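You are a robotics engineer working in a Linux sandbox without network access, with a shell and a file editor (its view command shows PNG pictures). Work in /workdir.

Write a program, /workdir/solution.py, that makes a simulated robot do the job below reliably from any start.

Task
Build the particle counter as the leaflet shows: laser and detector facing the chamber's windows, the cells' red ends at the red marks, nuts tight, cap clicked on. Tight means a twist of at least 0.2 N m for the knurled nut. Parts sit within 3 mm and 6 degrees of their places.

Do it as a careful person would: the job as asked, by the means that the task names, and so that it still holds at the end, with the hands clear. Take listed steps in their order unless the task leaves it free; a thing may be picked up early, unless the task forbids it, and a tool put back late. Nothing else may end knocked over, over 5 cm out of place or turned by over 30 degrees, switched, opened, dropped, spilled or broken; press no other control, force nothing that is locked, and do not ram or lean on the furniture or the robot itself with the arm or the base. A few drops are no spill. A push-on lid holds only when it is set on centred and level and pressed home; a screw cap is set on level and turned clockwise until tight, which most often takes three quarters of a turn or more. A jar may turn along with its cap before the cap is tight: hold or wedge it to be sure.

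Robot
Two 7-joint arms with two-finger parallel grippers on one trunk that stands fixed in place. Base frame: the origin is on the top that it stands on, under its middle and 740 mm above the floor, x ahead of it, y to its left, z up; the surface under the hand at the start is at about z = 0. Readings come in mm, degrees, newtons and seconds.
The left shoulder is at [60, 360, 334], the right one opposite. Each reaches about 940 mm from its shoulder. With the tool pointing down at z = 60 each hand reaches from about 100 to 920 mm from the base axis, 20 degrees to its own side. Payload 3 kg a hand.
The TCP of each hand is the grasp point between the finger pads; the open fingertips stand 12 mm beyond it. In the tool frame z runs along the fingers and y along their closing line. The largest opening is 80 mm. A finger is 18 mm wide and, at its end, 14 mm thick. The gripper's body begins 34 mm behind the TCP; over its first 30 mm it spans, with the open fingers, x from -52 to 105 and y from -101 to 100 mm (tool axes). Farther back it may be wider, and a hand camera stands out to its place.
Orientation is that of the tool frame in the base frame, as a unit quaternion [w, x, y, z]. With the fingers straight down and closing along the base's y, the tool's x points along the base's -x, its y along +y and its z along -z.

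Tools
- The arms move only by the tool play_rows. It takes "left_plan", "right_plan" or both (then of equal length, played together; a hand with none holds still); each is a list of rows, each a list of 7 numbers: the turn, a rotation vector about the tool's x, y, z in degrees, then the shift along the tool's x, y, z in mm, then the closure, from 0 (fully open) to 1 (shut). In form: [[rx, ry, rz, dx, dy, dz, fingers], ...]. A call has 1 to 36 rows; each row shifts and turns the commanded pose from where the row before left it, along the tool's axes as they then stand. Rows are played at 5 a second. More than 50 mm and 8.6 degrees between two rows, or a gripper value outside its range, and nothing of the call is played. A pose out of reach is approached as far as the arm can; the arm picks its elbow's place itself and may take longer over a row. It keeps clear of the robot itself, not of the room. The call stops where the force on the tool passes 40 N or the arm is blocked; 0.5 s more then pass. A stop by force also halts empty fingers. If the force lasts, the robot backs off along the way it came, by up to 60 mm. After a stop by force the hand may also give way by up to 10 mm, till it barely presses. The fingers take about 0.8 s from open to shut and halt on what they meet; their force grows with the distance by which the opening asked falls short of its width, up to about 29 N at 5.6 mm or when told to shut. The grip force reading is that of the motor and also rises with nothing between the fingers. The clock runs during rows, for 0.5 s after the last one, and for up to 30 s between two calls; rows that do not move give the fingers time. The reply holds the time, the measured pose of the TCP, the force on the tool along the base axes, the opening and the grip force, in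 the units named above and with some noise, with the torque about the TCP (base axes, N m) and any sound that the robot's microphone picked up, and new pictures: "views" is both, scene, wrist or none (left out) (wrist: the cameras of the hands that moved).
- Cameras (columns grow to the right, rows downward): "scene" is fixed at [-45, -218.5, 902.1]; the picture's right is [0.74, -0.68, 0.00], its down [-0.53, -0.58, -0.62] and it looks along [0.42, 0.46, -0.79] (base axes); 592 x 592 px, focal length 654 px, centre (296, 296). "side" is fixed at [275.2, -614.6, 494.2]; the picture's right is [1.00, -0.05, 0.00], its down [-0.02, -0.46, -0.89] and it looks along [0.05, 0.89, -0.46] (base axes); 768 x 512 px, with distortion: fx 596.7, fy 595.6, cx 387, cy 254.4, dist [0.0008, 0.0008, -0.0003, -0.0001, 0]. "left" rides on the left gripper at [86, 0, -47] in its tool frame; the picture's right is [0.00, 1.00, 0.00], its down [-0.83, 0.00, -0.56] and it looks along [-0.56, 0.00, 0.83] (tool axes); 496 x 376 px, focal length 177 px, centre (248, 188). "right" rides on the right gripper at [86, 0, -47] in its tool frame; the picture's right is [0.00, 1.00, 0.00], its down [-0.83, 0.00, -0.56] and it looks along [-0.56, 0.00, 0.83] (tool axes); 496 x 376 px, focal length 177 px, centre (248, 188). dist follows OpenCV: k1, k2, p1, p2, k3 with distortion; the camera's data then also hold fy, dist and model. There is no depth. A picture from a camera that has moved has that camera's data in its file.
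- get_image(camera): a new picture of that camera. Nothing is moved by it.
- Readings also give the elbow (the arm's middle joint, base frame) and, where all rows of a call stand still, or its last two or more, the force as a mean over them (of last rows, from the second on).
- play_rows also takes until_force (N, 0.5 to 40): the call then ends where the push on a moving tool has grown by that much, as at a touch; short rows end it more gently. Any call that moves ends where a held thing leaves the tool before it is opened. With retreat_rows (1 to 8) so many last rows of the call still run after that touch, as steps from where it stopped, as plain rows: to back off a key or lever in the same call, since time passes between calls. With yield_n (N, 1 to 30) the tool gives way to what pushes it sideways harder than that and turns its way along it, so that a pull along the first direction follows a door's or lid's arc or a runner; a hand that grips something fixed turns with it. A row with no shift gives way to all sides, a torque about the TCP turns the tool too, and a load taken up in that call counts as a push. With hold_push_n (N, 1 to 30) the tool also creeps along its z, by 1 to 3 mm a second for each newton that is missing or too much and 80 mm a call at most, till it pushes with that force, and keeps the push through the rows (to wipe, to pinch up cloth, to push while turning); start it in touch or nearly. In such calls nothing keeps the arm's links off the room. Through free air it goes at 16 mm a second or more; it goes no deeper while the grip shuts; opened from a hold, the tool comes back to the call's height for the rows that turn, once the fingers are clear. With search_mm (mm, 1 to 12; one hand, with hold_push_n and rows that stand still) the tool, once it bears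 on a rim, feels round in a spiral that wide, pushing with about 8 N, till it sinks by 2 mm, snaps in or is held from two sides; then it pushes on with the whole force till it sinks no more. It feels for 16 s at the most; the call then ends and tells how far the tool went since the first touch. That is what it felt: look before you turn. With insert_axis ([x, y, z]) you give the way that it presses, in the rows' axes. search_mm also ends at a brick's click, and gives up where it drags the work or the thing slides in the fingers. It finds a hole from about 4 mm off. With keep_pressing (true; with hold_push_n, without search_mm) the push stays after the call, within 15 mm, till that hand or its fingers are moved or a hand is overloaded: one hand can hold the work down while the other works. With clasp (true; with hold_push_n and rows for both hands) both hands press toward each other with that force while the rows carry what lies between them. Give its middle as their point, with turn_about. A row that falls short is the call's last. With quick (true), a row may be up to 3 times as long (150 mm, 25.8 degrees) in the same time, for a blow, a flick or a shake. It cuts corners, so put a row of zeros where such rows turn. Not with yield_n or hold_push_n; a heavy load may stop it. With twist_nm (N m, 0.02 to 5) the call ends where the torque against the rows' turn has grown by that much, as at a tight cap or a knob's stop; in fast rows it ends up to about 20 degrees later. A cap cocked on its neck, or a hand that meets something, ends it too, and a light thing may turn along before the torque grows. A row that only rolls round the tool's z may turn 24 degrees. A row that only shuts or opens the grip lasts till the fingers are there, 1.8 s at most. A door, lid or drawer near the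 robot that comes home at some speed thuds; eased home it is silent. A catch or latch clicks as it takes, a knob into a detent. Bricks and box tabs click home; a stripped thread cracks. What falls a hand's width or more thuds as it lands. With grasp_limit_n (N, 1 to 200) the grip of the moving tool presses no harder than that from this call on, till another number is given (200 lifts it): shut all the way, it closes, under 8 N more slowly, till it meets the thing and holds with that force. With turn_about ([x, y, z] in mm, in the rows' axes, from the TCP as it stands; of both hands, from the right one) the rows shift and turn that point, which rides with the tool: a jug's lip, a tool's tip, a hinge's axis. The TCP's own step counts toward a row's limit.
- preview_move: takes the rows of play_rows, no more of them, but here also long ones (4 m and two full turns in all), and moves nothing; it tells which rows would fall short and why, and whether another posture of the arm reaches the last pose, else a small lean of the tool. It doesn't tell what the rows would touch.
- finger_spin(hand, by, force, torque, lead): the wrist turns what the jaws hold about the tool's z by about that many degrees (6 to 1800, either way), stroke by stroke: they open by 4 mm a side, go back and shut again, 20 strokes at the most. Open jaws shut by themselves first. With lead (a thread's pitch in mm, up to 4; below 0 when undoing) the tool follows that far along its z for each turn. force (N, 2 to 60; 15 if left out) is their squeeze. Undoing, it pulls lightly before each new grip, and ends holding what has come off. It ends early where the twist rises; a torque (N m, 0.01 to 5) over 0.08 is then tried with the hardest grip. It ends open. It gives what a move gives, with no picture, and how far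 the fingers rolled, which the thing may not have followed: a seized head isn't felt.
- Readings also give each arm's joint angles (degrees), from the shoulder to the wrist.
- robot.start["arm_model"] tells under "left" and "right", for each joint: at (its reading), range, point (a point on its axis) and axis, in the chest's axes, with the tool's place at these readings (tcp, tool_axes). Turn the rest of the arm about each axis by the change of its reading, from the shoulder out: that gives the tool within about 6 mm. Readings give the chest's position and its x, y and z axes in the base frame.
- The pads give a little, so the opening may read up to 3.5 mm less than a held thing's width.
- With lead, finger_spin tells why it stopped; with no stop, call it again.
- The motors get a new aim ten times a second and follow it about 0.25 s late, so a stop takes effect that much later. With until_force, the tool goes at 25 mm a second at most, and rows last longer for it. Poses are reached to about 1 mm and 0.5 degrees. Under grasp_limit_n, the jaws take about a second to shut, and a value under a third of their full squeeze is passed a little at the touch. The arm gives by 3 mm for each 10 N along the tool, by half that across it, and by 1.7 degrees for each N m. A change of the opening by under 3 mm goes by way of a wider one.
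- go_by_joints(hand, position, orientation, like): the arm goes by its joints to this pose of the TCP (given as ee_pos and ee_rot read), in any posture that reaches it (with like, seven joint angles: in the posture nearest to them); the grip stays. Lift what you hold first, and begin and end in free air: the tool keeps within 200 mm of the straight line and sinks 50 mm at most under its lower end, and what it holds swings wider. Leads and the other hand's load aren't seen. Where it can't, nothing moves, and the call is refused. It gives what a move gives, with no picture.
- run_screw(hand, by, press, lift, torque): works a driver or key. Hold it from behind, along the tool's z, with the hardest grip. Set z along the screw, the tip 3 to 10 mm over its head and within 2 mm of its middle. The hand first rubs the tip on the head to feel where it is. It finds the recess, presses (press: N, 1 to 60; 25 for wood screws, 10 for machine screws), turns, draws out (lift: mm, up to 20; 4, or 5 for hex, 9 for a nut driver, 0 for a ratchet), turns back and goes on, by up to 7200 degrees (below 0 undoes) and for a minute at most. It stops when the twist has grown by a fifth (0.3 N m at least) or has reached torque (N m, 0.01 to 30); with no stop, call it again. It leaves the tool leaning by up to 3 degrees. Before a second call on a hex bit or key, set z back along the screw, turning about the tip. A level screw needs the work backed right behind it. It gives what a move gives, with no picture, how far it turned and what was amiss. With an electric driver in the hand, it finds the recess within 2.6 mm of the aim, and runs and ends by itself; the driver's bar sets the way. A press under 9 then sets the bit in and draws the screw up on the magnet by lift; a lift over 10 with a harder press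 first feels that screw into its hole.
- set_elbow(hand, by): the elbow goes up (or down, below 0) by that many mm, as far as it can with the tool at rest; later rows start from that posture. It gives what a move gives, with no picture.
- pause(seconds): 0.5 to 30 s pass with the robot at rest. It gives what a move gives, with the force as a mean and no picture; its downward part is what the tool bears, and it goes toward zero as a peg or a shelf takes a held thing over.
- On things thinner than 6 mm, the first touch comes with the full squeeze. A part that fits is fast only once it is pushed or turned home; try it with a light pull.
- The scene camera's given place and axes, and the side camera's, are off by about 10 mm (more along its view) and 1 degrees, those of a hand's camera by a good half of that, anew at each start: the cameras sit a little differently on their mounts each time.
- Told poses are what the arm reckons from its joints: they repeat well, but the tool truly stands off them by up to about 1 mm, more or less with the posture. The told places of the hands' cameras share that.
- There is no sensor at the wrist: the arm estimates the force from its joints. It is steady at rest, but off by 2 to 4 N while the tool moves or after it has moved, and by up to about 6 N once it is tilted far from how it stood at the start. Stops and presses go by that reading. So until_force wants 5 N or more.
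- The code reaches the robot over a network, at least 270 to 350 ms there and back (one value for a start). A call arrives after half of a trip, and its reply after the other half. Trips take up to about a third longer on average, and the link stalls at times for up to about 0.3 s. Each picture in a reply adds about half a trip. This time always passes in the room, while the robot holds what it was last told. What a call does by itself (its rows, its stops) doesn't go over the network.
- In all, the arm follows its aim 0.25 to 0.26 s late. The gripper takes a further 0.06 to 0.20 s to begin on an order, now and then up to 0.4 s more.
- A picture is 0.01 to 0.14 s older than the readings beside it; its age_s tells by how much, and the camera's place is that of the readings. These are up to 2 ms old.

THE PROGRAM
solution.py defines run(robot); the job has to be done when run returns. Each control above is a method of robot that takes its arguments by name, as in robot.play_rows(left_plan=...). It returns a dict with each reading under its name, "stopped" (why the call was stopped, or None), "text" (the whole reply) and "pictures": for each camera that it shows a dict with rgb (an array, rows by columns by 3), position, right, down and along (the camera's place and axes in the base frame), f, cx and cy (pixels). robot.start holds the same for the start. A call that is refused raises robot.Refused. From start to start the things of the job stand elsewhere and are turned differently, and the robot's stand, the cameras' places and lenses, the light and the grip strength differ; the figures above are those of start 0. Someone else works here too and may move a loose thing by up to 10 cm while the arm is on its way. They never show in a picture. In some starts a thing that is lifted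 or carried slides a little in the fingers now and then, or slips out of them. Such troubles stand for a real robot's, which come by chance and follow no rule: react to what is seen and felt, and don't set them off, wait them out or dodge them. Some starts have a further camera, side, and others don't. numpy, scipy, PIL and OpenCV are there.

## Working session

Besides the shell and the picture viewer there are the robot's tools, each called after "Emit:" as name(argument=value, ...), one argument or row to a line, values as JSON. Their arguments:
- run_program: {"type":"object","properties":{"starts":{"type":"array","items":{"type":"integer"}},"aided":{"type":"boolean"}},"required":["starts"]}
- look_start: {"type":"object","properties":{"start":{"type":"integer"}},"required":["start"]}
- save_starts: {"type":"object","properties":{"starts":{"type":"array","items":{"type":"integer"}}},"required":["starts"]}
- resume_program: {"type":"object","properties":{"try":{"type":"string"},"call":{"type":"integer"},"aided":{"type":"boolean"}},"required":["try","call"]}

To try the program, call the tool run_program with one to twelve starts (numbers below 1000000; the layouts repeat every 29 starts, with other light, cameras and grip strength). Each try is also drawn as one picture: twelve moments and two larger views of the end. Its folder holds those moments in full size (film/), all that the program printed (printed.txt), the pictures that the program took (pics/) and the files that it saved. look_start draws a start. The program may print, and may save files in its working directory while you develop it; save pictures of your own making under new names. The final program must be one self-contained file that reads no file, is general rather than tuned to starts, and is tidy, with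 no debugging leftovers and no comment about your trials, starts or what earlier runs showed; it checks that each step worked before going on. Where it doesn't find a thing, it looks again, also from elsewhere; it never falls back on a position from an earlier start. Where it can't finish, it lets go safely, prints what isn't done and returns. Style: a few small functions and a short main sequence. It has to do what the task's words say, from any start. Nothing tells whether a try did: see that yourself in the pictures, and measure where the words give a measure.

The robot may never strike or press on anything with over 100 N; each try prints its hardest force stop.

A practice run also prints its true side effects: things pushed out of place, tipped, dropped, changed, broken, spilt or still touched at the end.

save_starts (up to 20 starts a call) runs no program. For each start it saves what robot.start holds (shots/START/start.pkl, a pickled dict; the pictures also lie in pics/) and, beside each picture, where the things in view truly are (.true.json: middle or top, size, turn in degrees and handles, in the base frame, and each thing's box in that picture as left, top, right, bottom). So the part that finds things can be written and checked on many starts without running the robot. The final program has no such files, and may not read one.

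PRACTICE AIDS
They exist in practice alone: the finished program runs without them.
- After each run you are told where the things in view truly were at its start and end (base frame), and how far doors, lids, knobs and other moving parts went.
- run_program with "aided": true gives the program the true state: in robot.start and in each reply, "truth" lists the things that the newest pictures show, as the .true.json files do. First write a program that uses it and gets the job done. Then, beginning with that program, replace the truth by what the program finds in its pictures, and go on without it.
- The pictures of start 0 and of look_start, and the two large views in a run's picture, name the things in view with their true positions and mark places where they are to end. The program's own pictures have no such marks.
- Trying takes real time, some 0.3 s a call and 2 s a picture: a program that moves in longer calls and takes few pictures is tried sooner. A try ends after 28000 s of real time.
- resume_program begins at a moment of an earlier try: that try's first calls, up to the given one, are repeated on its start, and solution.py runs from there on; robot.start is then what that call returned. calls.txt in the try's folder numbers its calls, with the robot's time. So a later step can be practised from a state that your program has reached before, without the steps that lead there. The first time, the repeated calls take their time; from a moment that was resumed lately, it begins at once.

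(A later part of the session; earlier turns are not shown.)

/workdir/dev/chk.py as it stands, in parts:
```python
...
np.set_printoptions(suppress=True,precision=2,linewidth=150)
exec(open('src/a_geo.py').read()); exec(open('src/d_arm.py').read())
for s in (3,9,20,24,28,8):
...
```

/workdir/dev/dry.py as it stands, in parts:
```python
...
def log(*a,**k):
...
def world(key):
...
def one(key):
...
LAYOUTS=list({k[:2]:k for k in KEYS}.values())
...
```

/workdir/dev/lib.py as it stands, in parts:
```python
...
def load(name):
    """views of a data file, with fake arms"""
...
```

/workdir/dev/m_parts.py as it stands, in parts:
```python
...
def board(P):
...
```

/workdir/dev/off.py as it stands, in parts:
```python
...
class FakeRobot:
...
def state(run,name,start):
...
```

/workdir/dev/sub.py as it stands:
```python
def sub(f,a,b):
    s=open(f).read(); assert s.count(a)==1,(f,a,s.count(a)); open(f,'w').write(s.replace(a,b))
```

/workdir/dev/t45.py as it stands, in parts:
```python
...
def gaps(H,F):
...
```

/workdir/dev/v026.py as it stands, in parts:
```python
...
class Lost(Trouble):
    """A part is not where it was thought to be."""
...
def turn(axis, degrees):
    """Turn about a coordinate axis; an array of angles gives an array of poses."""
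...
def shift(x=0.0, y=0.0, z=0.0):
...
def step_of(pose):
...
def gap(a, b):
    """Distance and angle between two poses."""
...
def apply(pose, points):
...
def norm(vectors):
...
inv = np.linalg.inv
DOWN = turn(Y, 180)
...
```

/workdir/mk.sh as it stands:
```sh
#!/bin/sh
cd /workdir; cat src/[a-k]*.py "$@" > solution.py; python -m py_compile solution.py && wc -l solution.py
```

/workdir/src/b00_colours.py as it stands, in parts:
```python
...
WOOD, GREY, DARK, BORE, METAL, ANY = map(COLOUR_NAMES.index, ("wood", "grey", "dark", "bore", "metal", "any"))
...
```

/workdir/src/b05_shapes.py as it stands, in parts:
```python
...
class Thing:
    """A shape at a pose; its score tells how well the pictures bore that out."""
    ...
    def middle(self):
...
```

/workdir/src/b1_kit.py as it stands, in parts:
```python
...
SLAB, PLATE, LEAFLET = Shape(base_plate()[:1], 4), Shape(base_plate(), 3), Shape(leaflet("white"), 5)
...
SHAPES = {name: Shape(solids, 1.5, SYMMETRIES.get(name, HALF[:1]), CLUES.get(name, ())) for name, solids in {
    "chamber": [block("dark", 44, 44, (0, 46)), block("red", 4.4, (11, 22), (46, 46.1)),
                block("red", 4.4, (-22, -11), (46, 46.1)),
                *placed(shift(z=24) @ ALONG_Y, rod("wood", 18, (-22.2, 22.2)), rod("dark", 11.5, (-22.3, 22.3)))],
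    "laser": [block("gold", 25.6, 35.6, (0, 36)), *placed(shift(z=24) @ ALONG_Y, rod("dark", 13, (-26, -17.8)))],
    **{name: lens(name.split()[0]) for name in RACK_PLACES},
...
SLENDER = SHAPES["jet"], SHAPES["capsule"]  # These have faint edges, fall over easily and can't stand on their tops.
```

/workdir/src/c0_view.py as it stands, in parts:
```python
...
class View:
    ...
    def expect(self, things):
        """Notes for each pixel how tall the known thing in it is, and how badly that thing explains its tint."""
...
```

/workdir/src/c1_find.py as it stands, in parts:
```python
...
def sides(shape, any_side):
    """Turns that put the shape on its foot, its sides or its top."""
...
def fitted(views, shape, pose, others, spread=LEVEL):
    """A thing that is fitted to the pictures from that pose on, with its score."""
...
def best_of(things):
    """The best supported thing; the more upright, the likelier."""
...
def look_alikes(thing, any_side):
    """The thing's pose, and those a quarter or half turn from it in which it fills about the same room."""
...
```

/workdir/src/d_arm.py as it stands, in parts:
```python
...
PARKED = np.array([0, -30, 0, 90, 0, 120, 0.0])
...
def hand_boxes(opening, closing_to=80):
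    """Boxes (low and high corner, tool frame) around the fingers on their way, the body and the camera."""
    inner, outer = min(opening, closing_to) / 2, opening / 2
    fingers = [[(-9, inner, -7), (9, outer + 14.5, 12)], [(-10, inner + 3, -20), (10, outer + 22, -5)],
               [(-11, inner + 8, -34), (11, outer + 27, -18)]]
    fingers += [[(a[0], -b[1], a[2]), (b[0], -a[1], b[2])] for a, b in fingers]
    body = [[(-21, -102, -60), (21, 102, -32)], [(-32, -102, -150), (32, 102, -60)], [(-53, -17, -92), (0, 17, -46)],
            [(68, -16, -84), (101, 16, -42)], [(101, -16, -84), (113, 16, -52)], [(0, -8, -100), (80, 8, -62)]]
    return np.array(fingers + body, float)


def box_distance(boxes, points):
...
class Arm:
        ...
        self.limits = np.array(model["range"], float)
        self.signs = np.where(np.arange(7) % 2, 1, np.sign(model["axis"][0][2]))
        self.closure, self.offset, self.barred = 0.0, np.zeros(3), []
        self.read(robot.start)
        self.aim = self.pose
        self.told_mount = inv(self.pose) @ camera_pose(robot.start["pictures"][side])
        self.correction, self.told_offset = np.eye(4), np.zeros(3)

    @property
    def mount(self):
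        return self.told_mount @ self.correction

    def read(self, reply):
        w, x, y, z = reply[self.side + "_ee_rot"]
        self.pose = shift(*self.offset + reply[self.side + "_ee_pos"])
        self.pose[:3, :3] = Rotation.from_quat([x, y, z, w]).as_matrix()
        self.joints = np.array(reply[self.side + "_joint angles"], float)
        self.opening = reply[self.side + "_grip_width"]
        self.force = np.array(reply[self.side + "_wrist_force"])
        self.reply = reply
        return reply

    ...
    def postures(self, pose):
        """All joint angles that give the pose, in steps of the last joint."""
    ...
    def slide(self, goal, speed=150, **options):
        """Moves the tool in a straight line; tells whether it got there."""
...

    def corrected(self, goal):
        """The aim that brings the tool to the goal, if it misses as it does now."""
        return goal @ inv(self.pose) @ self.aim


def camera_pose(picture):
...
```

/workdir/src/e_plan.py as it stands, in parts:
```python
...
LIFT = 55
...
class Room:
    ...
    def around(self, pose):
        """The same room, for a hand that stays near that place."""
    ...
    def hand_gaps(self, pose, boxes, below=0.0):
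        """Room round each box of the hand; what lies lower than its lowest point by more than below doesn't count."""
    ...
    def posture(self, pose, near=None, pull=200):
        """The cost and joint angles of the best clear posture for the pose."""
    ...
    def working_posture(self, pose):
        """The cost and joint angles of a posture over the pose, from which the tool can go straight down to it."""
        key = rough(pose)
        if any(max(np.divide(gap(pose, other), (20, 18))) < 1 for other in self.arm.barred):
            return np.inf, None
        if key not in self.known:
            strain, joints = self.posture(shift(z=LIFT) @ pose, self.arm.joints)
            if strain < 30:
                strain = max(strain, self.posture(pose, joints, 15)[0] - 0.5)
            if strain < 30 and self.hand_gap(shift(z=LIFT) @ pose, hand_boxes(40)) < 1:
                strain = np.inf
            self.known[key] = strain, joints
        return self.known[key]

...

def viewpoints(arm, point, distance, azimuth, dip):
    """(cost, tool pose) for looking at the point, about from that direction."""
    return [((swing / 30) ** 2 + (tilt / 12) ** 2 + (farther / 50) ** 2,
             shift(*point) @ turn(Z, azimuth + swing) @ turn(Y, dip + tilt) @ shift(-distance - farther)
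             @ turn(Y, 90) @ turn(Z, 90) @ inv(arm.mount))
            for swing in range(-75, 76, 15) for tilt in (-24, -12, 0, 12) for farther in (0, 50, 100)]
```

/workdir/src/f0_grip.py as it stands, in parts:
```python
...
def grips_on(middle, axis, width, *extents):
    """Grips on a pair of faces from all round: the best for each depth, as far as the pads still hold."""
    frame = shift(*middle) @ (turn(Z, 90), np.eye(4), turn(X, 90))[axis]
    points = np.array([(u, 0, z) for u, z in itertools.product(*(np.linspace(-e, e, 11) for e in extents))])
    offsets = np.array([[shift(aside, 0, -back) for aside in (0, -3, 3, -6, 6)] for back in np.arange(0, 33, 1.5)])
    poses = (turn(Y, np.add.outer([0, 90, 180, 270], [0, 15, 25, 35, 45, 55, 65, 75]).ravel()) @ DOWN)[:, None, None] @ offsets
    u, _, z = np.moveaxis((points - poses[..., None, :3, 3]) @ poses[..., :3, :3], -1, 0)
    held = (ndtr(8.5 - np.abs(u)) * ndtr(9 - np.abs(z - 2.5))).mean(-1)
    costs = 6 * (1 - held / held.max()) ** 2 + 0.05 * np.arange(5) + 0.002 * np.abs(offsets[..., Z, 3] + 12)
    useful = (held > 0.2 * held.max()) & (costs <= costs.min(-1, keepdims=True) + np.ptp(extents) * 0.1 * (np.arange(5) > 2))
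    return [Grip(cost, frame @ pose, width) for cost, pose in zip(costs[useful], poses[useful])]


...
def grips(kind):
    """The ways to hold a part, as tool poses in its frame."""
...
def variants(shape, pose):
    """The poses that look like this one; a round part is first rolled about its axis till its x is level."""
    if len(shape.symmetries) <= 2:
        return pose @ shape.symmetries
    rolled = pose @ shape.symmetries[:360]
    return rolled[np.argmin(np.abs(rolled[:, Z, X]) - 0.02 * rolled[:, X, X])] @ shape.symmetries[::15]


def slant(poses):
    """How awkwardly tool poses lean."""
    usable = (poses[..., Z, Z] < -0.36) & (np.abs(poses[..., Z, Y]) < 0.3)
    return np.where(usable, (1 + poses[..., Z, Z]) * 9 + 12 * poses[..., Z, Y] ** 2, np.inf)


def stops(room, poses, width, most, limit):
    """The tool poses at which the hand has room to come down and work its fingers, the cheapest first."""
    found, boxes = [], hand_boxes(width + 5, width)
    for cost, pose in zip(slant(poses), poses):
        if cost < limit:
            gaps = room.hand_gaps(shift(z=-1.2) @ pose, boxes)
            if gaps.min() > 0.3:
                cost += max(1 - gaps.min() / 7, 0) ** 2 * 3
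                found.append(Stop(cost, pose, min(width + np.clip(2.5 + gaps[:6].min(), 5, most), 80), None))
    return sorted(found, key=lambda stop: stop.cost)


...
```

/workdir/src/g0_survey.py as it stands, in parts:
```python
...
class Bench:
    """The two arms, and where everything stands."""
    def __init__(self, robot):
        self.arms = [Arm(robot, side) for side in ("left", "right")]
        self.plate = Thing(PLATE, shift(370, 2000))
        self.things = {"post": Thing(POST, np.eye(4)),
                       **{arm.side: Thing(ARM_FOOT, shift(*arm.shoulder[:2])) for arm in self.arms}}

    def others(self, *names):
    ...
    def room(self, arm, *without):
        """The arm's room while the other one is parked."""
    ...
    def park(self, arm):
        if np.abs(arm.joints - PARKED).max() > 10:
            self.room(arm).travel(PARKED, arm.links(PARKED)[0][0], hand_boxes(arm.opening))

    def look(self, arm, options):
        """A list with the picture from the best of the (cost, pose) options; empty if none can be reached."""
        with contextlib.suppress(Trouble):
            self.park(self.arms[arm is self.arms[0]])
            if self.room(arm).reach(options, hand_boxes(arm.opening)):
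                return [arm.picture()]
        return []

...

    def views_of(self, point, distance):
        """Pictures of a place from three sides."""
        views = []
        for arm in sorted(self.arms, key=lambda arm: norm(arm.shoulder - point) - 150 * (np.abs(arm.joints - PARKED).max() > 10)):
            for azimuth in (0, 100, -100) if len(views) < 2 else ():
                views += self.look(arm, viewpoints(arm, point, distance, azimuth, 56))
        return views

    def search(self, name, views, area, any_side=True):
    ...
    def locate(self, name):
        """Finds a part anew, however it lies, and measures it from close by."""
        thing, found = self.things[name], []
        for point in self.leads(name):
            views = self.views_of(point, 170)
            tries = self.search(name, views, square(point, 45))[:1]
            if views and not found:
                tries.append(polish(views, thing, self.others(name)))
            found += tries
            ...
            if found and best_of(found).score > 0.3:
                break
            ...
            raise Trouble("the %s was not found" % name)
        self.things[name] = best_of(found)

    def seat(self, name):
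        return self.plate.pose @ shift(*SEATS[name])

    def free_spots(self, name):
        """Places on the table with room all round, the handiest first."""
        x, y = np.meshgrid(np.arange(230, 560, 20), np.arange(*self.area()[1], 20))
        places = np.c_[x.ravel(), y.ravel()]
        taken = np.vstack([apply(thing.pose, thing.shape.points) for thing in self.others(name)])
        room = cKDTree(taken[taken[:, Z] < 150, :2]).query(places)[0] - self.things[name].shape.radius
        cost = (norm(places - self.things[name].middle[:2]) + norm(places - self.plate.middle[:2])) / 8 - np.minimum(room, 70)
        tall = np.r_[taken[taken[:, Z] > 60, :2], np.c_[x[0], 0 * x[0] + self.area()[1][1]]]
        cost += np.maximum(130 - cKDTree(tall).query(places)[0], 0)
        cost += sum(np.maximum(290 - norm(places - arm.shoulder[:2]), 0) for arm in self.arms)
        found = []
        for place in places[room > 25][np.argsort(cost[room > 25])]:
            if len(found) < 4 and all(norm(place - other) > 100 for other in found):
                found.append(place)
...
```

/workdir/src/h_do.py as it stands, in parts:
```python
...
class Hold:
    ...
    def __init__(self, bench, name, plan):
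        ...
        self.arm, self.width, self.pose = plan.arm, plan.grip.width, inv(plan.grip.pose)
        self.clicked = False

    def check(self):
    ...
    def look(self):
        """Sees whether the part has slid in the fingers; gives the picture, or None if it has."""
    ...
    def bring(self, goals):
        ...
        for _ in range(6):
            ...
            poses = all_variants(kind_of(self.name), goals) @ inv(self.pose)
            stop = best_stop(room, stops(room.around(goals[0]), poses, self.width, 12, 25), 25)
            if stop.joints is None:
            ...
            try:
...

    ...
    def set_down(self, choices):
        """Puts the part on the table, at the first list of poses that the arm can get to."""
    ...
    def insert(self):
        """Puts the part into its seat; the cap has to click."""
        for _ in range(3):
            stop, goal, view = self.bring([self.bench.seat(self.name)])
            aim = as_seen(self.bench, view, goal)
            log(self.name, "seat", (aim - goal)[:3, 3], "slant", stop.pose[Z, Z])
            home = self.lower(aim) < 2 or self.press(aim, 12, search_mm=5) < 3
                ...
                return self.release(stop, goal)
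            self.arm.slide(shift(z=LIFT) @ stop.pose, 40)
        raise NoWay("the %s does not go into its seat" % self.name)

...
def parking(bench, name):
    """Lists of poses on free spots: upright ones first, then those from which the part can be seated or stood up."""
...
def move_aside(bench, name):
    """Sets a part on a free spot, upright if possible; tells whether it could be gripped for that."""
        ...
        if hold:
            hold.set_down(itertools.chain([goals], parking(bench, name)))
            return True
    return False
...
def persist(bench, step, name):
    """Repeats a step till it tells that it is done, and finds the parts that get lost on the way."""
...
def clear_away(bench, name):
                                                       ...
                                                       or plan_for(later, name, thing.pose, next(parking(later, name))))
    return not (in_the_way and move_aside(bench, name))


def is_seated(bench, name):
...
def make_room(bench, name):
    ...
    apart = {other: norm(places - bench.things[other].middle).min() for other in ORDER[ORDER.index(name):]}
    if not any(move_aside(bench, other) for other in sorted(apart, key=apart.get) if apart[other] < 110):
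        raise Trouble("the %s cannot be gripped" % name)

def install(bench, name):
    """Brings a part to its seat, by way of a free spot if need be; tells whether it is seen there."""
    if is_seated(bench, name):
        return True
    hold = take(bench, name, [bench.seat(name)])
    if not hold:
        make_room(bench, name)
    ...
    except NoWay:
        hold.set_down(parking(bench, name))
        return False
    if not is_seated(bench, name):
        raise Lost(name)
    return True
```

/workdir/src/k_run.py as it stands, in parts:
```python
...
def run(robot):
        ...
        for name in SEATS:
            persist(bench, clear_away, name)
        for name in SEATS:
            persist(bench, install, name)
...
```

View /workdir/v/s.png

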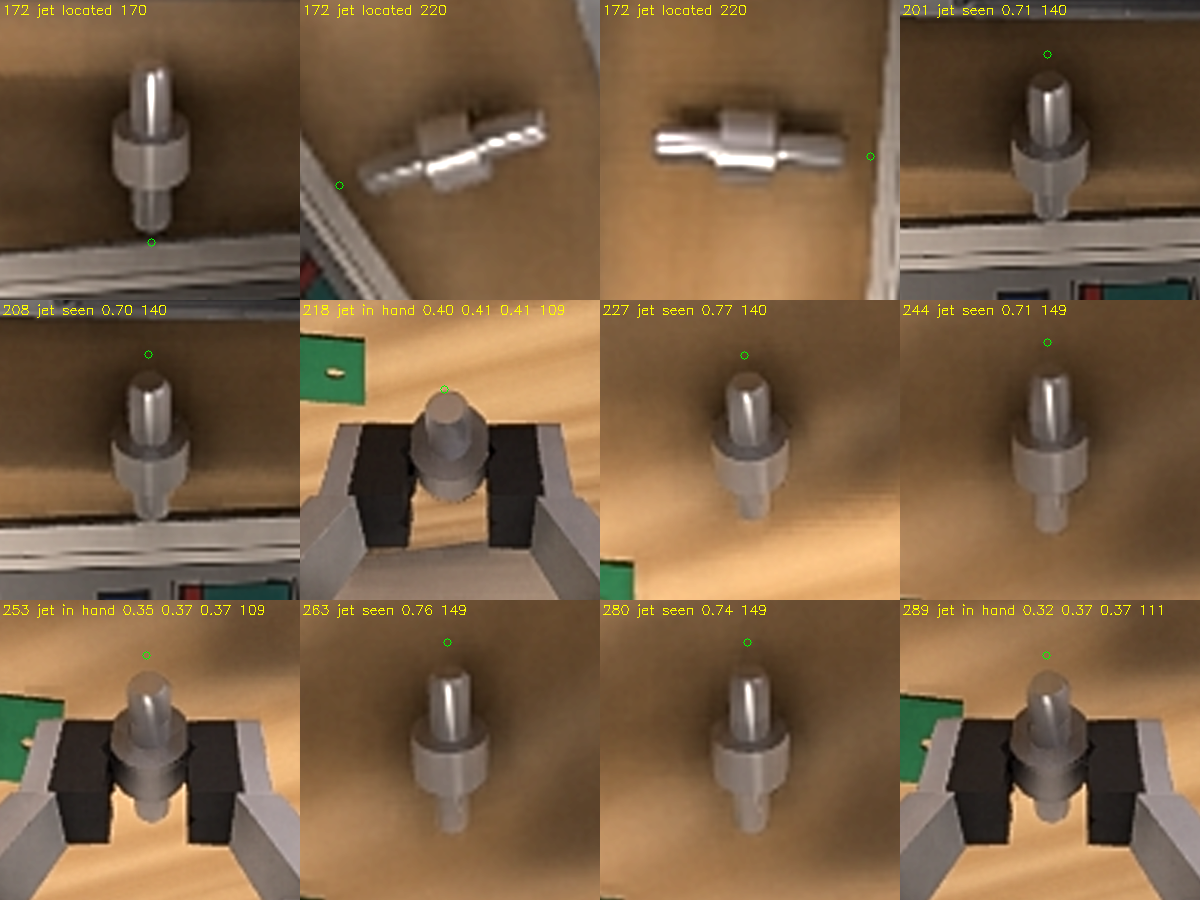

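```bash
cd /workdir; python - <<'E'
exec(open('dev/sub.py').read())
sub('src/c1_find.py','''    for _ in range(3):
        before, *tries = [fitted(views, shape, pose, others) for pose in look_alikes(thing, is_free)]
        thing = best_of([before, *(other for other in tries if other.score > before.score + 0.02 * (not is_free))])
''','''    lead = 0 if is_free else 0.2 if shape in SLENDER else 0.02
    for _ in range(3):
        before, *tries = [fitted(views, shape, pose, others) for pose in look_alikes(thing, is_free)]
        thing = best_of([before, *(other for other in tries if other.score > before.score + lead)])
''')
sub('src/g0_survey.py','''        self.things[name] = best_of(found)

''','''        self.things[name] = best_of(found)
        if name == "jet" and self.things[name].pose[Z, Z] < 0.7:
            self.tell_ends(self.things[name])

    def tell_ends(self, jet):
        """Looks at both ends of the lying jet, and turns its pose round if the bore shows at the other one."""
        ends, darkness = [jet.pose, jet.pose @ shift(z=39) @ turn(X, 180)], []
        for pose in ends:
            face, heading = apply(pose, np.array([0, 0, 39.5])), np.degrees(np.arctan2(-pose[Y, Z], -pose[X, Z]))
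            views = self.views_by(face, lambda arm: viewpoints(arm, face, 140, heading, 42, 45))
            for view in views:
                view.expect(self.others("jet"))
                pose = fitted([view], jet.shape, pose, self.others("jet")).pose
            darkness.append(max((view.evidence(apply(pose, BORE_MIDDLE), BORE)[0].max() for view in views), default=0))
            for view in views: log("jet", "end", darkness[-1], view=view, thing=Thing(jet.shape, pose))
        jet.pose = ends[np.argmax(darkness)]

''')
sub('src/g0_survey.py','''    def views_of(self, point, distance):
        """Pictures of a place from three sides."""
        views = []
        for arm in sorted(self.arms, key=lambda arm: norm(arm.shoulder - point) - 150 * (np.abs(arm.joints - PARKED).max() > 10)):
            for azimuth in (0, 100, -100) if len(views) < 2 else ():
                views += self.look(arm, viewpoints(arm, point, distance, azimuth, 56))
        return views
''','''    def handiest(self, point):
        """The arms, the one that is nearer or already at work first."""
        return sorted(self.arms, key=lambda arm: norm(arm.shoulder - point) + 150 * arm.is_parked)

    def views_of(self, point, distance):
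        """Pictures of a place from three sides."""
        views = []
        for arm in self.handiest(point):
            for azimuth in (0, 100, -100) if len(views) < 2 else ():
                views += self.look(arm, viewpoints(arm, point, distance, azimuth, 56))
        return views
''')
sub('src/g0_survey.py','''        ends, darkness = [jet.pose, jet.pose @ shift(z=39) @ turn(X, 180)], []
        for pose in ends:
            face, heading = apply(pose, np.array([0, 0, 39.5])), np.degrees(np.arctan2(-pose[Y, Z], -pose[X, Z]))
            views = self.views_by(face, lambda arm: viewpoints(arm, face, 140, heading, 42, 45))
            for view in views:
                view.expect(self.others("jet"))
                pose = fitted([view], jet.shape, pose, self.others("jet")).pose
            darkness.append(max((view.evidence(apply(pose, BORE_MIDDLE), BORE)[0].max() for view in views), default=0))
            for view in views: log("jet", "end", darkness[-1], view=view, thing=Thing(jet.shape, pose))
        jet.pose = ends[np.argmax(darkness)]
''','''        jet.pose = max(jet.pose, jet.pose @ shift(z=39) @ turn(X, 180), key=self.bore_at)

    def bore_at(self, pose):
        """How plainly a close look shows a dark dot where a jet with that pose has its bore; 0 if it can't be had."""
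        face, heading = shift(z=39.5) @ np.eye(4), np.degrees(np.arctan2(-pose[Y, Z], -pose[X, Z]))
        for arm in self.handiest(pose[:3, 3]):
            for view in self.look(arm, viewpoints(arm, (pose @ face)[:3, 3], 140, heading, 42, 45)):
                view.expect(self.others("jet"))
                jet = fitted([view], SHAPES["jet"], pose, self.others("jet"))
                evidence, shows = view.evidence(apply(jet.pose, np.mgrid[-1:2, -1:2, 39.5:40].reshape(3, -1).T), BORE)
                log("jet", "end", evidence.max(), shows.all(), view=view, thing=jet)
                if shows.all():
                    return evidence.max()
        return 0
''')
sub('src/g0_survey.py','''            self.tell_ends(self.things[name])

    def tell_ends(self, jet):
        """Looks at both ends of the lying jet, and turns its pose round if the bore shows at the other one."""
        jet.pose = max(jet.pose, jet.pose @ shift(z=39) @ turn(X, 180), key=self.bore_at)
''','''            pose = self.things[name].pose
            self.things[name].pose = max(pose, pose @ shift(z=39) @ turn(X, 180), key=self.bore_at)
''')
sub('src/g0_survey.py','''        face, heading = shift(z=39.5) @ np.eye(4), np.degrees(np.arctan2(-pose[Y, Z], -pose[X, Z]))
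        for arm in self.handiest(pose[:3, 3]):
            for view in self.look(arm, viewpoints(arm, (pose @ face)[:3, 3], 140, heading, 42, 45)):
''','''        face, heading = np.mgrid[-1:2, -1:2, 39.5:40].reshape(3, -1).T, np.degrees(np.arctan2(-pose[Y, Z], -pose[X, Z]))
        for arm in self.handiest(pose[:3, 3]):
            for view in self.look(arm, viewpoints(arm, apply(pose, face[4]), 140, heading, 42, 45)):
''')
sub('src/g0_survey.py','apply(jet.pose, np.mgrid[-1:2, -1:2, 39.5:40].reshape(3, -1).T)','apply(jet.pose, face)')
sub('src/g0_survey.py','if np.abs(arm.joints - PARKED).max() > 10:','if not arm.is_parked:')
sub('src/d_arm.py','''    def read(self, reply):''','''    @property
    def is_parked(self):
        return np.abs(self.joints - PARKED).max() < 10

    def read(self, reply):''')
sub('src/d_arm.py','''
    def corrected(self, goal):
        """The aim that brings the tool to the goal, if it misses as it does now."""
        return goal @ inv(self.pose) @ self.aim
''','')
sub('src/e_plan.py','def viewpoints(arm, point, distance, azimuth, dip):','def viewpoints(arm, point, distance, azimuth, dip, leeway=75):')
sub('src/e_plan.py','range(-75, 76, 15)','range(-leeway, leeway + 1, 15)')
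# barred: a penalty
sub('src/e_plan.py','''        if any(max(np.divide(gap(pose, other), (20, 18))) < 1 for other in self.arm.barred):
            return np.inf, None
''','')
sub('src/e_plan.py','''            self.known[key] = strain, joints
''','''            failures = sum(max(np.divide(gap(pose, other), (20, 18))) < 1 for other in self.arm.failed)
            self.known[key] = strain + 6 * failures, joints
''')
import re
for f in ('d_arm','h_do'):
    s=open(f'src/{f}.py').read(); open(f'src/{f}.py','w').write(s.replace('.barred','.failed'))
sub('src/f0_grip.py','def stops(room, poses, width, most, limit):','def stops(room, poses, width, most, limit, least=0.3):')
sub('src/f0_grip.py','if gaps.min() > 0.3:','if gaps.min() > least:')
sub('src/f0_grip.py','''+ 0.002 * np.abs(offsets[..., Z, 3] + 12)
''','''+ 0.002 * np.abs(offsets[..., Z, 3] + 12) + 2.5 * (width < 10)
''')
sub('src/h_do.py','poses, self.width, 12, 25), 25)','poses, self.width, 12, 30, -0.9), 30)')
sub('src/h_do.py','''            self.arm.slide(shift(z=LIFT) @ stop.pose, 40)
''','''            self.arm.failed.append(stop.pose)
            self.arm.slide(shift(z=LIFT) @ stop.pose, 40)
''')
sub('src/h_do.py','''    return not (in_the_way and move_aside(bench, name))
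''','''    if in_the_way:
        move_aside(bench, name)
    return True
''')
sub('src/h_do.py','''            hold.set_down(itertools.chain([goals], parking(bench, name)))
''','''            bench.moves[name] += 1
            hold.set_down(itertools.chain([goals], parking(bench, name)))
''')
sub('src/h_do.py','''    if not any(move_aside(bench, other) for other in sorted(apart, key=apart.get) if apart[other] < 110):
''','''    near = sorted((other for other in apart if apart[other] < 110), key=lambda other: apart[other] + 60 * bench.moves[other])
    if not any(move_aside(bench, other) for other in near):
''')
sub('src/g0_survey.py','''        self.plate = Thing(PLATE, shift(370, 2000))
''','''        self.plate, self.moves = Thing(PLATE, shift(370, 2000)), collections.Counter()
''')
sub('src/h_do.py','''    if is_seated(bench, name):
        return True
    hold = take''','''    if is_seated(bench, name):
        bench.things[name].pose = bench.seat(name)
        return True
    hold = take''')
sub('src/h_do.py','''        hold.set_down(parking(bench, name))
        return False
    if not is_seated(bench, name):
        raise Lost(name)
    return True
''','''        hold.arm.failed.append(hold.end.pose)
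        hold.set_down(parking(bench, name))
        return False
    if not is_seated(bench, name):
        raise Lost(name)
    return install(bench, name)
''')
sub('src/h_do.py','''        self.clicked = False
''','''        self.end, self.clicked = plan.end, False
''')
sub('src/k_run.py','''            persist(bench, clear_away, name)
''','''            with contextlib.suppress(Trouble):
                persist(bench, clear_away, name)
''')
E
./mk.sh dev/logger.py; grep -n "barred" src/*.py dev/dry.py dev/why.py; timeout 560 python dev/dry.py 21 07 22 04 20 13 18 08 | cut -c1-600
```

```text
1870 solution.py
04_33 123s 55: ASIDE jet [350, 125] | CELL 1 NO PLAN | ASIDE cell 1 [290, -55] lying | cell 2 l 4+7+8 | SPACER 2 NO PLAN | SPACER 2 TROUBLE TROUBLE THE SPACER 2 CANNOT BE GRIPPED | Not done: spacer 2, capsule, pump, board, nut 1, nut 2 (abort).
07_7 114s 50: ASIDE jet [410, -95] | SPACER 1 NO PLAN | SPACER 1 TROUBLE TROUBLE THE SPACER 1 CANNOT BE GRIPPED | Not done: spacer 1, spacer 2, capsule, pump, board, nut 1, nut 2 (abort).
08_8 79s 89: cell 2 r 1+8+4 | CAPSULE NO PLAN | ASIDE capsule [490, 345] lying | PUMP NO PLAN | ASIDE pump [350, -355]
13_13 205s 52: JET NO PLAN | ASIDE jet [430, -225] lying | JET NO PLAN | ASIDE jet [430, -225] lying | jet l 2+1+8 | CELL 2 NO PLAN | ASIDE spacer 1 [230, -105] | CELL 2 NO PLAN | CELL 2 TROUBLE TROUBLE THE CELL 2 CANNOT BE GRIPPED | Not done: cell 2, spacer 1, spacer 2, capsule, pump, board, nut 1, nut 2 (abort).
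18_18 28s 88: CHAMBER NO PLAN | chamber l 0+8+3 | ASIDE chamber [530, 465] | detour 4 0s | detour 4 0s | RED LENS NO PLAN | ASIDE red lens [370, 345]
20_49 49s 78: ASIDE capsule [230, -115] | detour 2 0s | detour 2 0s | CELL 1 NO PLAN | ASIDE cell 1 [470, -555] lying | nut 1 l 0+6+5
21_21 52s 81: ASIDE capsule [410, 105] | ASIDE pump [250, 605] | cell 1 l 1+11+3 | nut 2 r 0+6+5
22_22 38s 76: ASIDE jet [230, -75] | ASIDE capsule [450, 365] | CELL 1 NO PLAN | ASIDE cell 1 [410, -355] lying | spacer 1 l 2+7+6
```

```bash
cd /workdir; cat dev/why.py; python dev/why.py "04:spacer 2" "07:spacer 1" "13:cell 2" | cut -c1-220 | head -70
```

```text
__name__='x'; exec(open('/workdir/dev/dry.py').read())
import collections
for a in sys.argv[1:]:
    lay,name=a.split(':'); name=name.replace('_',' '); b=world([k for k in LAYOUTS if k[:2]==lay][0])
    if os.path.exists(f'/workdir/dev/stuck_{lay}.pkl'):
        for k,p in pickle.load(open(f'/workdir/dev/stuck_{lay}.pkl','rb')).items(): b.things[k].pose=p
    th=b.things[name]; kind=kind_of(name); print(a,th.middle,'yaw %.0f'%step_of(th.pose)[5],'plate',b.plate.pose[:2,3],'leaflet',b.things['leaflet'].pose[:2,3],'near',[(k,int(norm(apply(t.pose,t.shape.points)-th.middle).min())) for k,t in b.things.items() if t is not th and norm(apply(t.pose,t.shape.points)-th.middle).min()<110])
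    R=[]
    rooms=[b.room(arm,name) for arm in b.arms]; here=rooms[0].around(th.pose)
    for g in grips(kind):
        for p in all_variants(kind,[th.pose])@g.pose:
            sl=slant(p)
            if sl<30:
                gaps=here.hand_gaps(shift(z=-1.2)@p,hand_boxes(g.width+5,g.width)); R.append((gaps.min(),gaps.argmin(),g.cost,sl,g.width,p))
    ok=[r for r in R if r[0]>.3]; print('  poses',len(R),'hand ok',len(ok),'best gaps',[(round(float(r[0]),1),int(r[1]),round(float(r[2]),1),round(float(r[3]),1)) for r in sorted(R,key=lambda r:-r[0])[:3]])
    for room in rooms:
        O=[]
        for r in sorted(ok,key=lambda r:r[2]+r[3])[:400:max(1,min(len(ok),400)//60)]:
            o=[]
            for p in (r[5],shift(z=LIFT)@r[5]):
                J=room.arm.postures(p)
                if not len(J): o.append(None); continue
                G=room.arm_gaps(J); S=room.arm.strain(J); k=np.argmax(np.minimum(G,10)-S/2); sp=room.arm.links(J[k])[1]
                o.append((G[k],S[k],sphere_gaps(sp[:,FAR_END],sp[:,NEAR_END])[0]-6,J[k]))
            if None not in o: O.append((min(o[0][0],o[1][0]),max(o[0][1],o[1][1]),min(o[0][2],o[1][2]),r[2],r[3],r[4],r[0],room.hand_gap(shift(z=LIFT)@r[5],hand_boxes(40)),o[0][3]))
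        print('  ',room.arm.side,'ik',len(O))
        for o in sorted(O,key=lambda o:-min(o[0],5)+(o[1]+o[3]+o[4])/3)[:3]: print('      armgap %.0f strain %.1f self %.0f grip %.1f slant %.1f w %.0f handgap %.1f liftgap %.1f'%o[:8],o[8].round())
04:spacer 2 [158.26 433.08   7.  ] yaw -50 plate [370.71 349.88] leaflet [506.58 367.71] near [('left', 48), ('stand', 55)]
  poses 15312 hand ok 0 best gaps [(-1.0, 0, 0.6, 2.6), (-1.0, 0, 0.8, 2.6), (-1.0, 0, 1.2, 2.6)]
   left ik 0
   right ik 0
07:spacer 1 [171.53 329.2    7.  ] yaw -0 plate [370.81 150.04] leaflet [520.9   91.75] near [('left', 41), ('stand', 51), ('capsule', 105)]
  poses 15312 hand ok 0 best gaps [(-3.2, 7, 3.6, 1.6), (-3.2, 7, 3.6, 1.6), (-3.2, 7, 2.6, 1.6)]
   left ik 0
   right ik 0
13:cell 2 [ 226.55 -285.99   15.9 ] yaw -161 plate [371.     0.27] leaflet [510.95  74.63] near [('right', 109), ('tray', 9)]
  poses 7746 hand ok 0 best gaps [(-2.1, 3, 3.3, 3.7), (-2.3, 3, 2.9, 4.8), (-2.3, 3, 2.3, 4.8)]
   left ik 0
   right ik 0
```

```bash
cd /workdir; cat > dev/t50.py <<'E'
__name__='x'; exec(open('/workdir/dev/dry.py').read())
import matplotlib; matplotlib.use('Agg')
E
cat > dev/top.py <<'E'
__name__='x'; exec(open('/workdir/dev/dry.py').read())
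ims=[]
for a in sys.argv[1:]:
    lay,name=a.split(':'); b=world([k for k in LAYOUTS if k[:2]==lay][0])
    if os.path.exists(f'/workdir/dev/stuck_{lay}.pkl'):
        for k,p in pickle.load(open(f'/workdir/dev/stuck_{lay}.pkl','rb')).items(): b.things[k].pose=p
    c=b.things[name].middle; im=np.full((500,500,3),255,'u1'); s=1.2
    px=lambda P:np.int32(np.c_[250-(P[:,1]-c[1])*s,250-(P[:,0]-c[0])*s])
    for k,t in b.things.items():
        P=apply(t.pose,t.shape.points); P=P[np.argsort(P[:,2])]; P=P[P[:,2]<200]; q=px(P); ok=((q>=0)&(q<500)).all(1)
        im[q[ok,1],q[ok,0]]=np.c_[np.clip(P[ok,2]*5,0,255),0*P[ok,2]+150*(k==name),np.clip(255-P[ok,2]*5,0,255)]
        cv2.putText(im,k,tuple(px(t.middle[None])[0].tolist()),0,.4,(0,0,0))
    for y in (360,-360): cv2.circle(im,tuple(px(np.array([[60,y]]))[0].tolist()),int(103.5*s),(0,160,0))
    cv2.putText(im,a,(4,16),0,.5,(0,0,0)); ims.append(im)
out(ims,3)
E
rm -f v/s.png; python dev/top.py "04:spacer 2" "07:spacer 1" "13:cell 2"
```

```text
(no output)
```

View /workdir/v/s.png

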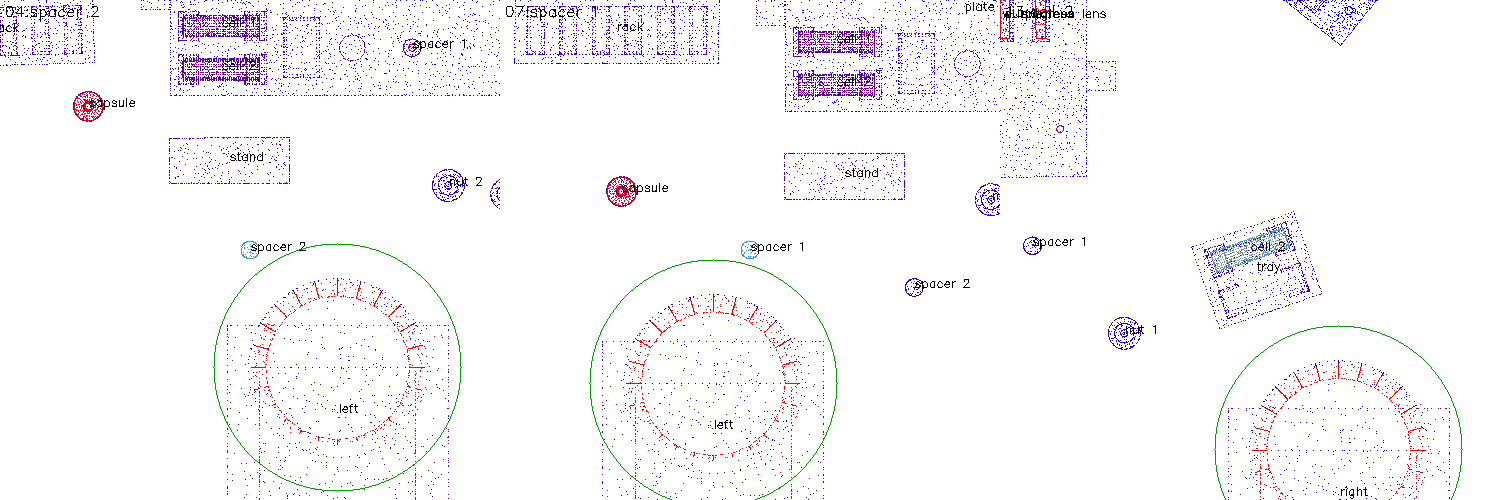

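```bash
cd /workdir; cat > dev/t50.py <<'E'
__name__='x'; exec(open('/workdir/dev/dry.py').read())
for k in range(29):
    st=pickle.load(open(f'/workdir/shots/{k}/start.pkl','rb')); b=Bench(FakeRobot(st))
    print(k,[a.told_mount[:3,3].round().astype(int).tolist()+[round(np.degrees(np.arcsin(-a.told_mount[0,2])))] for a in b.arms],end='\n' if k%2 else ' | ')
b=state('029_start79','board',79); S=pickle.load(open('/workdir/runs/029_start79/board.pkl','rb')); print([(d['told_mount'][:3,3].round(),(d['told_mount']@d['correction'])[:3,3].round()) for d in S['arms']])
E
python dev/t50.py
```

```text
0 [[85, 0, -47, 34], [86, 1, -46, 34]] | 1 [[85, 0, -47, 34], [86, 1, -46, 34]]
2 [[86, 1, -47, 34], [86, 0, -46, 34]] | 3 [[87, 0, -47, 34], [86, -1, -46, 34]]
4 [[87, -1, -47, 34], [85, 0, -46, 34]] | 5 [[85, -1, -47, 34], [86, 1, -46, 34]]
6 [[85, 1, -47, 34], [87, 0, -46, 34]] | 7 [[87, 0, -47, 34], [85, 0, -46, 34]]
8 [[85, 0, -47, 34], [86, 0, -46, 34]] | 9 [[85, 0, -47, 34], [80, 0, -37, 34]]
10 [[85, 0, -47, 34], [87, 0, -46, 34]] | 11 [[87, 1, -47, 34], [86, -1, -45, 34]]
12 [[86, 1, -47, 34], [87, 0, -46, 34]] | 13 [[86, -1, -47, 34], [85, 0, -46, 34]]
14 [[86, 1, -47, 34], [86, -1, -46, 34]] | 15 [[86, -1, -47, 34], [85, 0, -46, 34]]
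16 [[87, -1, -47, 34], [85, 0, -46, 34]] | 17 [[86, -1, -47, 34], [86, 0, -46, 34]]
18 [[87, 0, -47, 34], [85, 0, -46, 34]] | 19 [[85, 0, -47, 34], [86, 1, -46, 34]]
20 [[88, 1, -45, 34], [87, 0, -46, 34]] | 21 [[86, 1, -47, 34], [87, -1, -46, 34]]
22 [[87, -1, -47, 34], [85, 0, -46, 34]] | 23 [[85, -1, -47, 34], [86, 1, -46, 34]]
24 [[87, 0, -47, 34], [85, 0, -46, 34]] | 25 [[87, 0, -47, 34], [85, 0, -46, 34]]
26 [[85, 1, -47, 34], [86, 0, -46, 34]] | 27 [[86, 1, -47, 34], [86, -1, -46, 34]]
28 [[86, 0, -47, 34], [86, 0, -46, 34]] | [(array([ 86.,  -0., -48.]), array([ 94.,   4., -56.])), (array([ 86.,   0., -48.]), array([ 87.,   1., -49.]))]
```

```bash
cd /workdir; python - <<'E'
exec(open('dev/sub.py').read())
sub('src/d_arm.py','''            [(68, -16, -84), (101, 16, -42)], [(101, -16, -84), (113, 16, -52)], [(0, -8, -100), (80, 8, -62)]]
    return np.array(fingers + body, float)
''','''            [(0, -8, -100), (80, 8, -62)]]
    camera = [[(68, -16, -84), (x, 16, z)] for x, z in ((86, -42), (96, -49), (106, -56), (113, -64))]
    return np.array(fingers + body + camera, float)
''')
sub('src/f0_grip.py','''    rolled = pose @ shape.symmetries[:360]
    return rolled[np.argmin(np.abs(rolled[:, Z, X]) - 0.02 * rolled[:, X, X])] @ shape.symmetries[::15]
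''','''    rolled = pose @ shape.symmetries[:360]
    step = 15 if np.ptp(rolled[:, Z, X]) < 0.5 else 9
    return rolled[np.argmin(np.abs(rolled[:, Z, X]) - 0.02 * rolled[:, X, X])] @ shape.symmetries[::step]
''')
sub('src/f0_grip.py','(np.abs(poses[..., Z, Y]) < 0.3)','(np.abs(poses[..., Z, Y]) < 0.47)')
sub('src/f0_grip.py','+ 12 * poses[..., Z, Y] ** 2','+ 16 * poses[..., Z, Y] ** 2')
E
./mk.sh dev/logger.py; python dev/why.py "04:spacer 2" "07:spacer 1" "13:cell 2" | cut -c1-220 | head -70
```

```text
1872 solution.py
04:spacer 2 [158.26 433.08   7.  ] yaw -50 plate [370.71 349.88] leaflet [506.58 367.71] near [('left', 48), ('stand', 55)]
  poses 15312 hand ok 2 best gaps [(0.7, 10, 3.6, 1.6), (0.7, 10, 3.6, 1.6), (-0.2, 6, 3.6, 1.6)]
   left ik 0
   right ik 0
07:spacer 1 [171.53 329.2    7.  ] yaw -0 plate [370.81 150.04] leaflet [520.9   91.75] near [('left', 41), ('stand', 51), ('capsule', 105)]
  poses 15312 hand ok 0 best gaps [(-3.2, 7, 3.6, 1.6), (-3.2, 7, 3.6, 1.6), (-3.2, 7, 2.6, 1.6)]
   left ik 0
   right ik 0
13:cell 2 [ 226.55 -285.99   15.9 ] yaw -161 plate [371.     0.27] leaflet [510.95  74.63] near [('right', 109), ('tray', 9)]
  poses 14234 hand ok 0 best gaps [(-1.4, 0, 3.9, 4.3), (-1.4, 3, 3.9, 4.3), (-1.4, 0, 3.6, 4.3)]
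   left ik 0
   right ik 0
```

```bash
cd /workdir; cat > dev/t50.py <<'E'
__name__='x'; exec(open('/workdir/dev/dry.py').read())
for lay,name in (('04','spacer 2'),('07','spacer 1')):
  b=world([k for k in LAYOUTS if k[:2]==lay][0])
  for k,p in pickle.load(open(f'/workdir/dev/stuck_{lay}.pkl','rb')).items(): b.things[k].pose=p
  c=b.things[name].middle; az=np.degrees(np.arctan2(c[1]-360,c[0]-60)); rooms=[b.room(a,name) for a in b.arms]
  print(lay,az)
  for lean,z,off in ((-35,17,7),(-40,26,4),(50,18,8),(55,23,5),(60,27,2)):
    o=[]
    for yaw in range(-40,41,10):
        T=shift(c[0],c[1],z)@turn(Z,az)@shift(off)@turn(Z,yaw+(180 if lean<0 else 0))@turn(Y,lean)@DOWN
        g=rooms[0].hand_gaps(shift(z=-1.2)@T,hand_boxes(20,15)); s=''
        for r in rooms:
            for P in (T,shift(z=18)@T,shift(z=55)@T,shift(z=18)@T@shift(z=-45)):
                k=r.posture(P)[0]; s+='.' if not len(r.arm.postures(P)) else 'x' if k==np.inf else str(int(min(k/3,9)))
            s+=' '
        o.append('%d:%.0f(%d) %s'%(yaw,g.min(),g.argmin(),s))
    print(lean,'| '.join(o))
E
python dev/t50.py
```

```text
04 36.6389491582265
-35 -40:-8(13) 33.4 .... | -30:-8(10) 3x.3 .... | -20:-10(10) xx.x .... | -10:-13(11) 7xxx .... | 0:-16(11) xxxx .... | 10:-10(10) xxxx .... | 20:-3(10) xx.x .... | 30:3(8) 3x.x .... | 40:-4(6) x4.x .... 
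-40 -40:-9(10) 34x3 .... | -30:-11(10) x342 .... | -20:-10(10) 4x42 .... | -10:-14(11) 36x2 .... | 0:-16(11) 35x2 .... | 10:-10(10) 35x2 .... | 20:-4(10) 3xx3 .... | 30:-1(0) 4xx3 .... | 40:-3(6) 4x.3 .... 
50 -40:-13(8) 0110 .... | -30:-13(8) 0010 .... | -20:-13(8) 0010 .... | -10:-13(8) 0010 .... | 0:-13(8) 0010 .... | 10:-13(8) 0010 .... | 20:-10(8) 0010 .... | 30:-2(6) 0010 .... | 40:-2(6) 0010 .... 
55 -40:-14(8) 0010 .... | -30:-14(8) 0000 .... | -20:-14(8) 0000 .... | -10:-14(8) 0000 .... | 0:-14(8) 0000 .... | 10:-14(8) 0000 .... | 20:-9(8) 0000 .... | 30:-1(6) 0000 .... | 40:-1(6) 0000 .... 
60 -40:-16(8) 0000 .... | -30:-15(8) 0000 .... | -20:-15(8) 0000 .... | -10:-16(8) 0000 .... | 0:-15(8) 0000 .... | 10:-14(8) 0000 .... | 20:-9(8) 0000 .... | 30:-1(6) 0000 .... | 40:-3(0) 0000 .... 
07 -15.437375739798908
-35 -40:-16(11) xx.5 xxx0 | -30:-16(11) 3..5 0000 | -20:-10(10) 3x.x 0000 | -10:-10(13) 4x.x 0000 | 0:-12(13) xx.x 0000 | 10:-4(6) 4x.x 0000 | 20:-5(6) 3x.x 0000 | 30:-3(7) 3..x 0000 | 40:-8(6) xx.x x0x0 
-40 -40:-15(12) x5.4 x0x0 | -30:-15(12) 55xx 0000 | -20:-11(11) xxx3 0000 | -10:-8(13) xxx3 0000 | 0:-12(13) xxx3 0000 | 10:-4(6) xxx3 0000 | 20:-3(6) xxx4 0000 | 30:-3(3) xx.4 0000 | 40:-7(6) xx.4 11x. 
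50 -40:-13(8) 1120 0000 | -30:-13(8) 0120 0000 | -20:-13(8) 0120 0000 | -10:-13(8) 0120 0000 | 0:-11(8) 0110 0000 | 10:-3(6) 0110 0000 | 20:-10(6) 0110 0000 | 30:-13(7) 0110 000. | 40:-11(7) 1110 .... 
55 -40:-14(8) 0110 0000 | -30:-13(8) 0110 0000 | -20:-13(8) 0110 0000 | -10:-14(8) 0010 0000 | 0:-11(8) 0010 0000 | 10:-4(6) 0010 0000 | 20:-11(6) 0110 0000 | 30:-15(7) 0110 ..1. | 40:-14(7) 0110 .... 
60 -40:-16(8) 0110 0100 | -30:-16(8) 0010 0000 | -20:-15(8) 0000 0000 | -10:-16(8) 0000 0000 | 0:-11(8) 0000 0000 | 10:-5(6) 0000 0000 | 20:-11(6) 0000 0000 | 30:-16(7) 0010 .... | 40:-17(7) 0110 .... 
```

```bash
cd /workdir; python - <<'E'
exec(open('dev/sub.py').read())
sub('src/f0_grip.py','''            if gaps.min() > least:
                cost += max(1 - gaps.min() / 7, 0) ** 2 * 3
''','''            if gaps[:6].min() > least and gaps.min() > least - 3:
                cost += max(1 - gaps.min() / 7, 0) ** 2 * 3 + max(-gaps.min(), 0) * 2
''')
sub('dev/why.py','R.append((gaps.min(),gaps.argmin()','R.append((min(gaps[:6].min(),gaps.min()+3),gaps.argmin()')
E
./mk.sh dev/logger.py; python dev/why.py "04:spacer 2" "07:spacer 1" "13:cell 2" | cut -c1-220 | head -70; cat > dev/t50.py <<'E'
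__name__='x'; exec(open('/workdir/dev/dry.py').read())
for lay,name in (('13','cell 2'),):
  b=world([k for k in LAYOUTS if k[:2]==lay][0])
  for k,p in pickle.load(open(f'/workdir/dev/stuck_{lay}.pkl','rb')).items(): b.things[k].pose=p
  th=b.things[name]; room=b.room(b.arms[0],name).around(th.pose); R=[]
  print(step_of(inv(b.things['tray'].pose)@variants(th.shape,th.pose)[0]))
  for g in grips('cell'):
    for p in variants(th.shape,th.pose)@g.pose:
        if slant(p)<30:
            gaps=room.hand_gaps(shift(z=-1.2)@p,hand_boxes(g.width+5,g.width)); R.append((gaps[:6].min(),gaps[6:].min(),gaps[6:].argmin()+6,p[2,1],p[2,2],p[2,3],g.width,g.cost))
  R=np.array(R); np.set_printoptions(precision=2)
  print(R[np.argsort(-np.minimum(R[:,0],R[:,1]+3))[:6]]); S=R[R[:,0]>.3]; print(S[np.argsort(-S[:,1])[:6]])
E
python dev/t50.py
```

```text
1872 solution.py
04:spacer 2 [158.26 433.08   7.  ] yaw -50 plate [370.71 349.88] leaflet [506.58 367.71] near [('left', 48), ('stand', 55)]
  poses 15312 hand ok 14 best gaps [(3.7, 10, 3.6, 1.6), (3.7, 10, 3.6, 1.6), (2.8, 6, 3.6, 1.6)]
   left ik 2
      armgap 6 strain 7.8 self 6 grip 3.0 slant 2.6 w 15 handgap 0.9 liftgap -0.2 [ 48.  59. -63. 164.  72.  85. -41.]
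      armgap 6 strain 7.8 self 6 grip 3.0 slant 2.6 w 15 handgap 0.9 liftgap -0.2 [ 48.  59. -63. 164.  72.  85. -41.]
   right ik 0
07:spacer 1 [171.53 329.2    7.  ] yaw -0 plate [370.81 150.04] leaflet [520.9   91.75] near [('left', 41), ('stand', 51), ('capsule', 105)]
  poses 15312 hand ok 0 best gaps [(-0.2, 7, 3.6, 1.6), (-0.2, 7, 3.6, 1.6), (-0.2, 7, 2.6, 1.6)]
   left ik 0
   right ik 0
13:cell 2 [ 226.55 -285.99   15.9 ] yaw -161 plate [371.     0.27] leaflet [510.95  74.63] near [('right', 109), ('tray', 9)]
  poses 14234 hand ok 0 best gaps [(-0.8, 6, 3.6, 2.3), (-0.8, 6, 3.6, 2.3), (-1.2, 6, 3.9, 2.8)]
   left ik 0
   right ik 0
[ 17.9   -0.18  24.9  180.    -0.12  -0.  ]
[[-0.37 -3.85  6.   -0.31 -0.92 26.82 17.8   3.63]
 [-0.37 -3.85  6.    0.31 -0.92 26.82 17.8   3.58]
 [-1.22 -2.58  6.    0.31 -0.86 26.42 17.8   3.85]
 [-1.22 -2.58  6.   -0.31 -0.86 26.42 17.8   3.9 ]
 [-1.31 -4.17  6.   -0.31 -0.92 25.45 17.8   1.82]
 [-1.31 -4.17  6.    0.31 -0.92 25.45 17.8   1.77]]
[[ 1.73 -5.19  6.   -0.31 -0.95 27.31 17.8   3.93]
 [ 1.73 -5.19  6.    0.31 -0.95 27.31 17.8   3.88]
 [ 1.73 -5.19  6.    0.31 -0.95 27.31 17.8   3.57]
 [ 1.73 -5.19  6.   -0.31 -0.95 27.31 17.8   3.57]
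 [ 1.72 -5.75  6.   -0.31 -0.95 27.31 17.8   3.88]
 [ 1.72 -5.75  6.    0.31 -0.95 27.31 17.8   3.93]]
```

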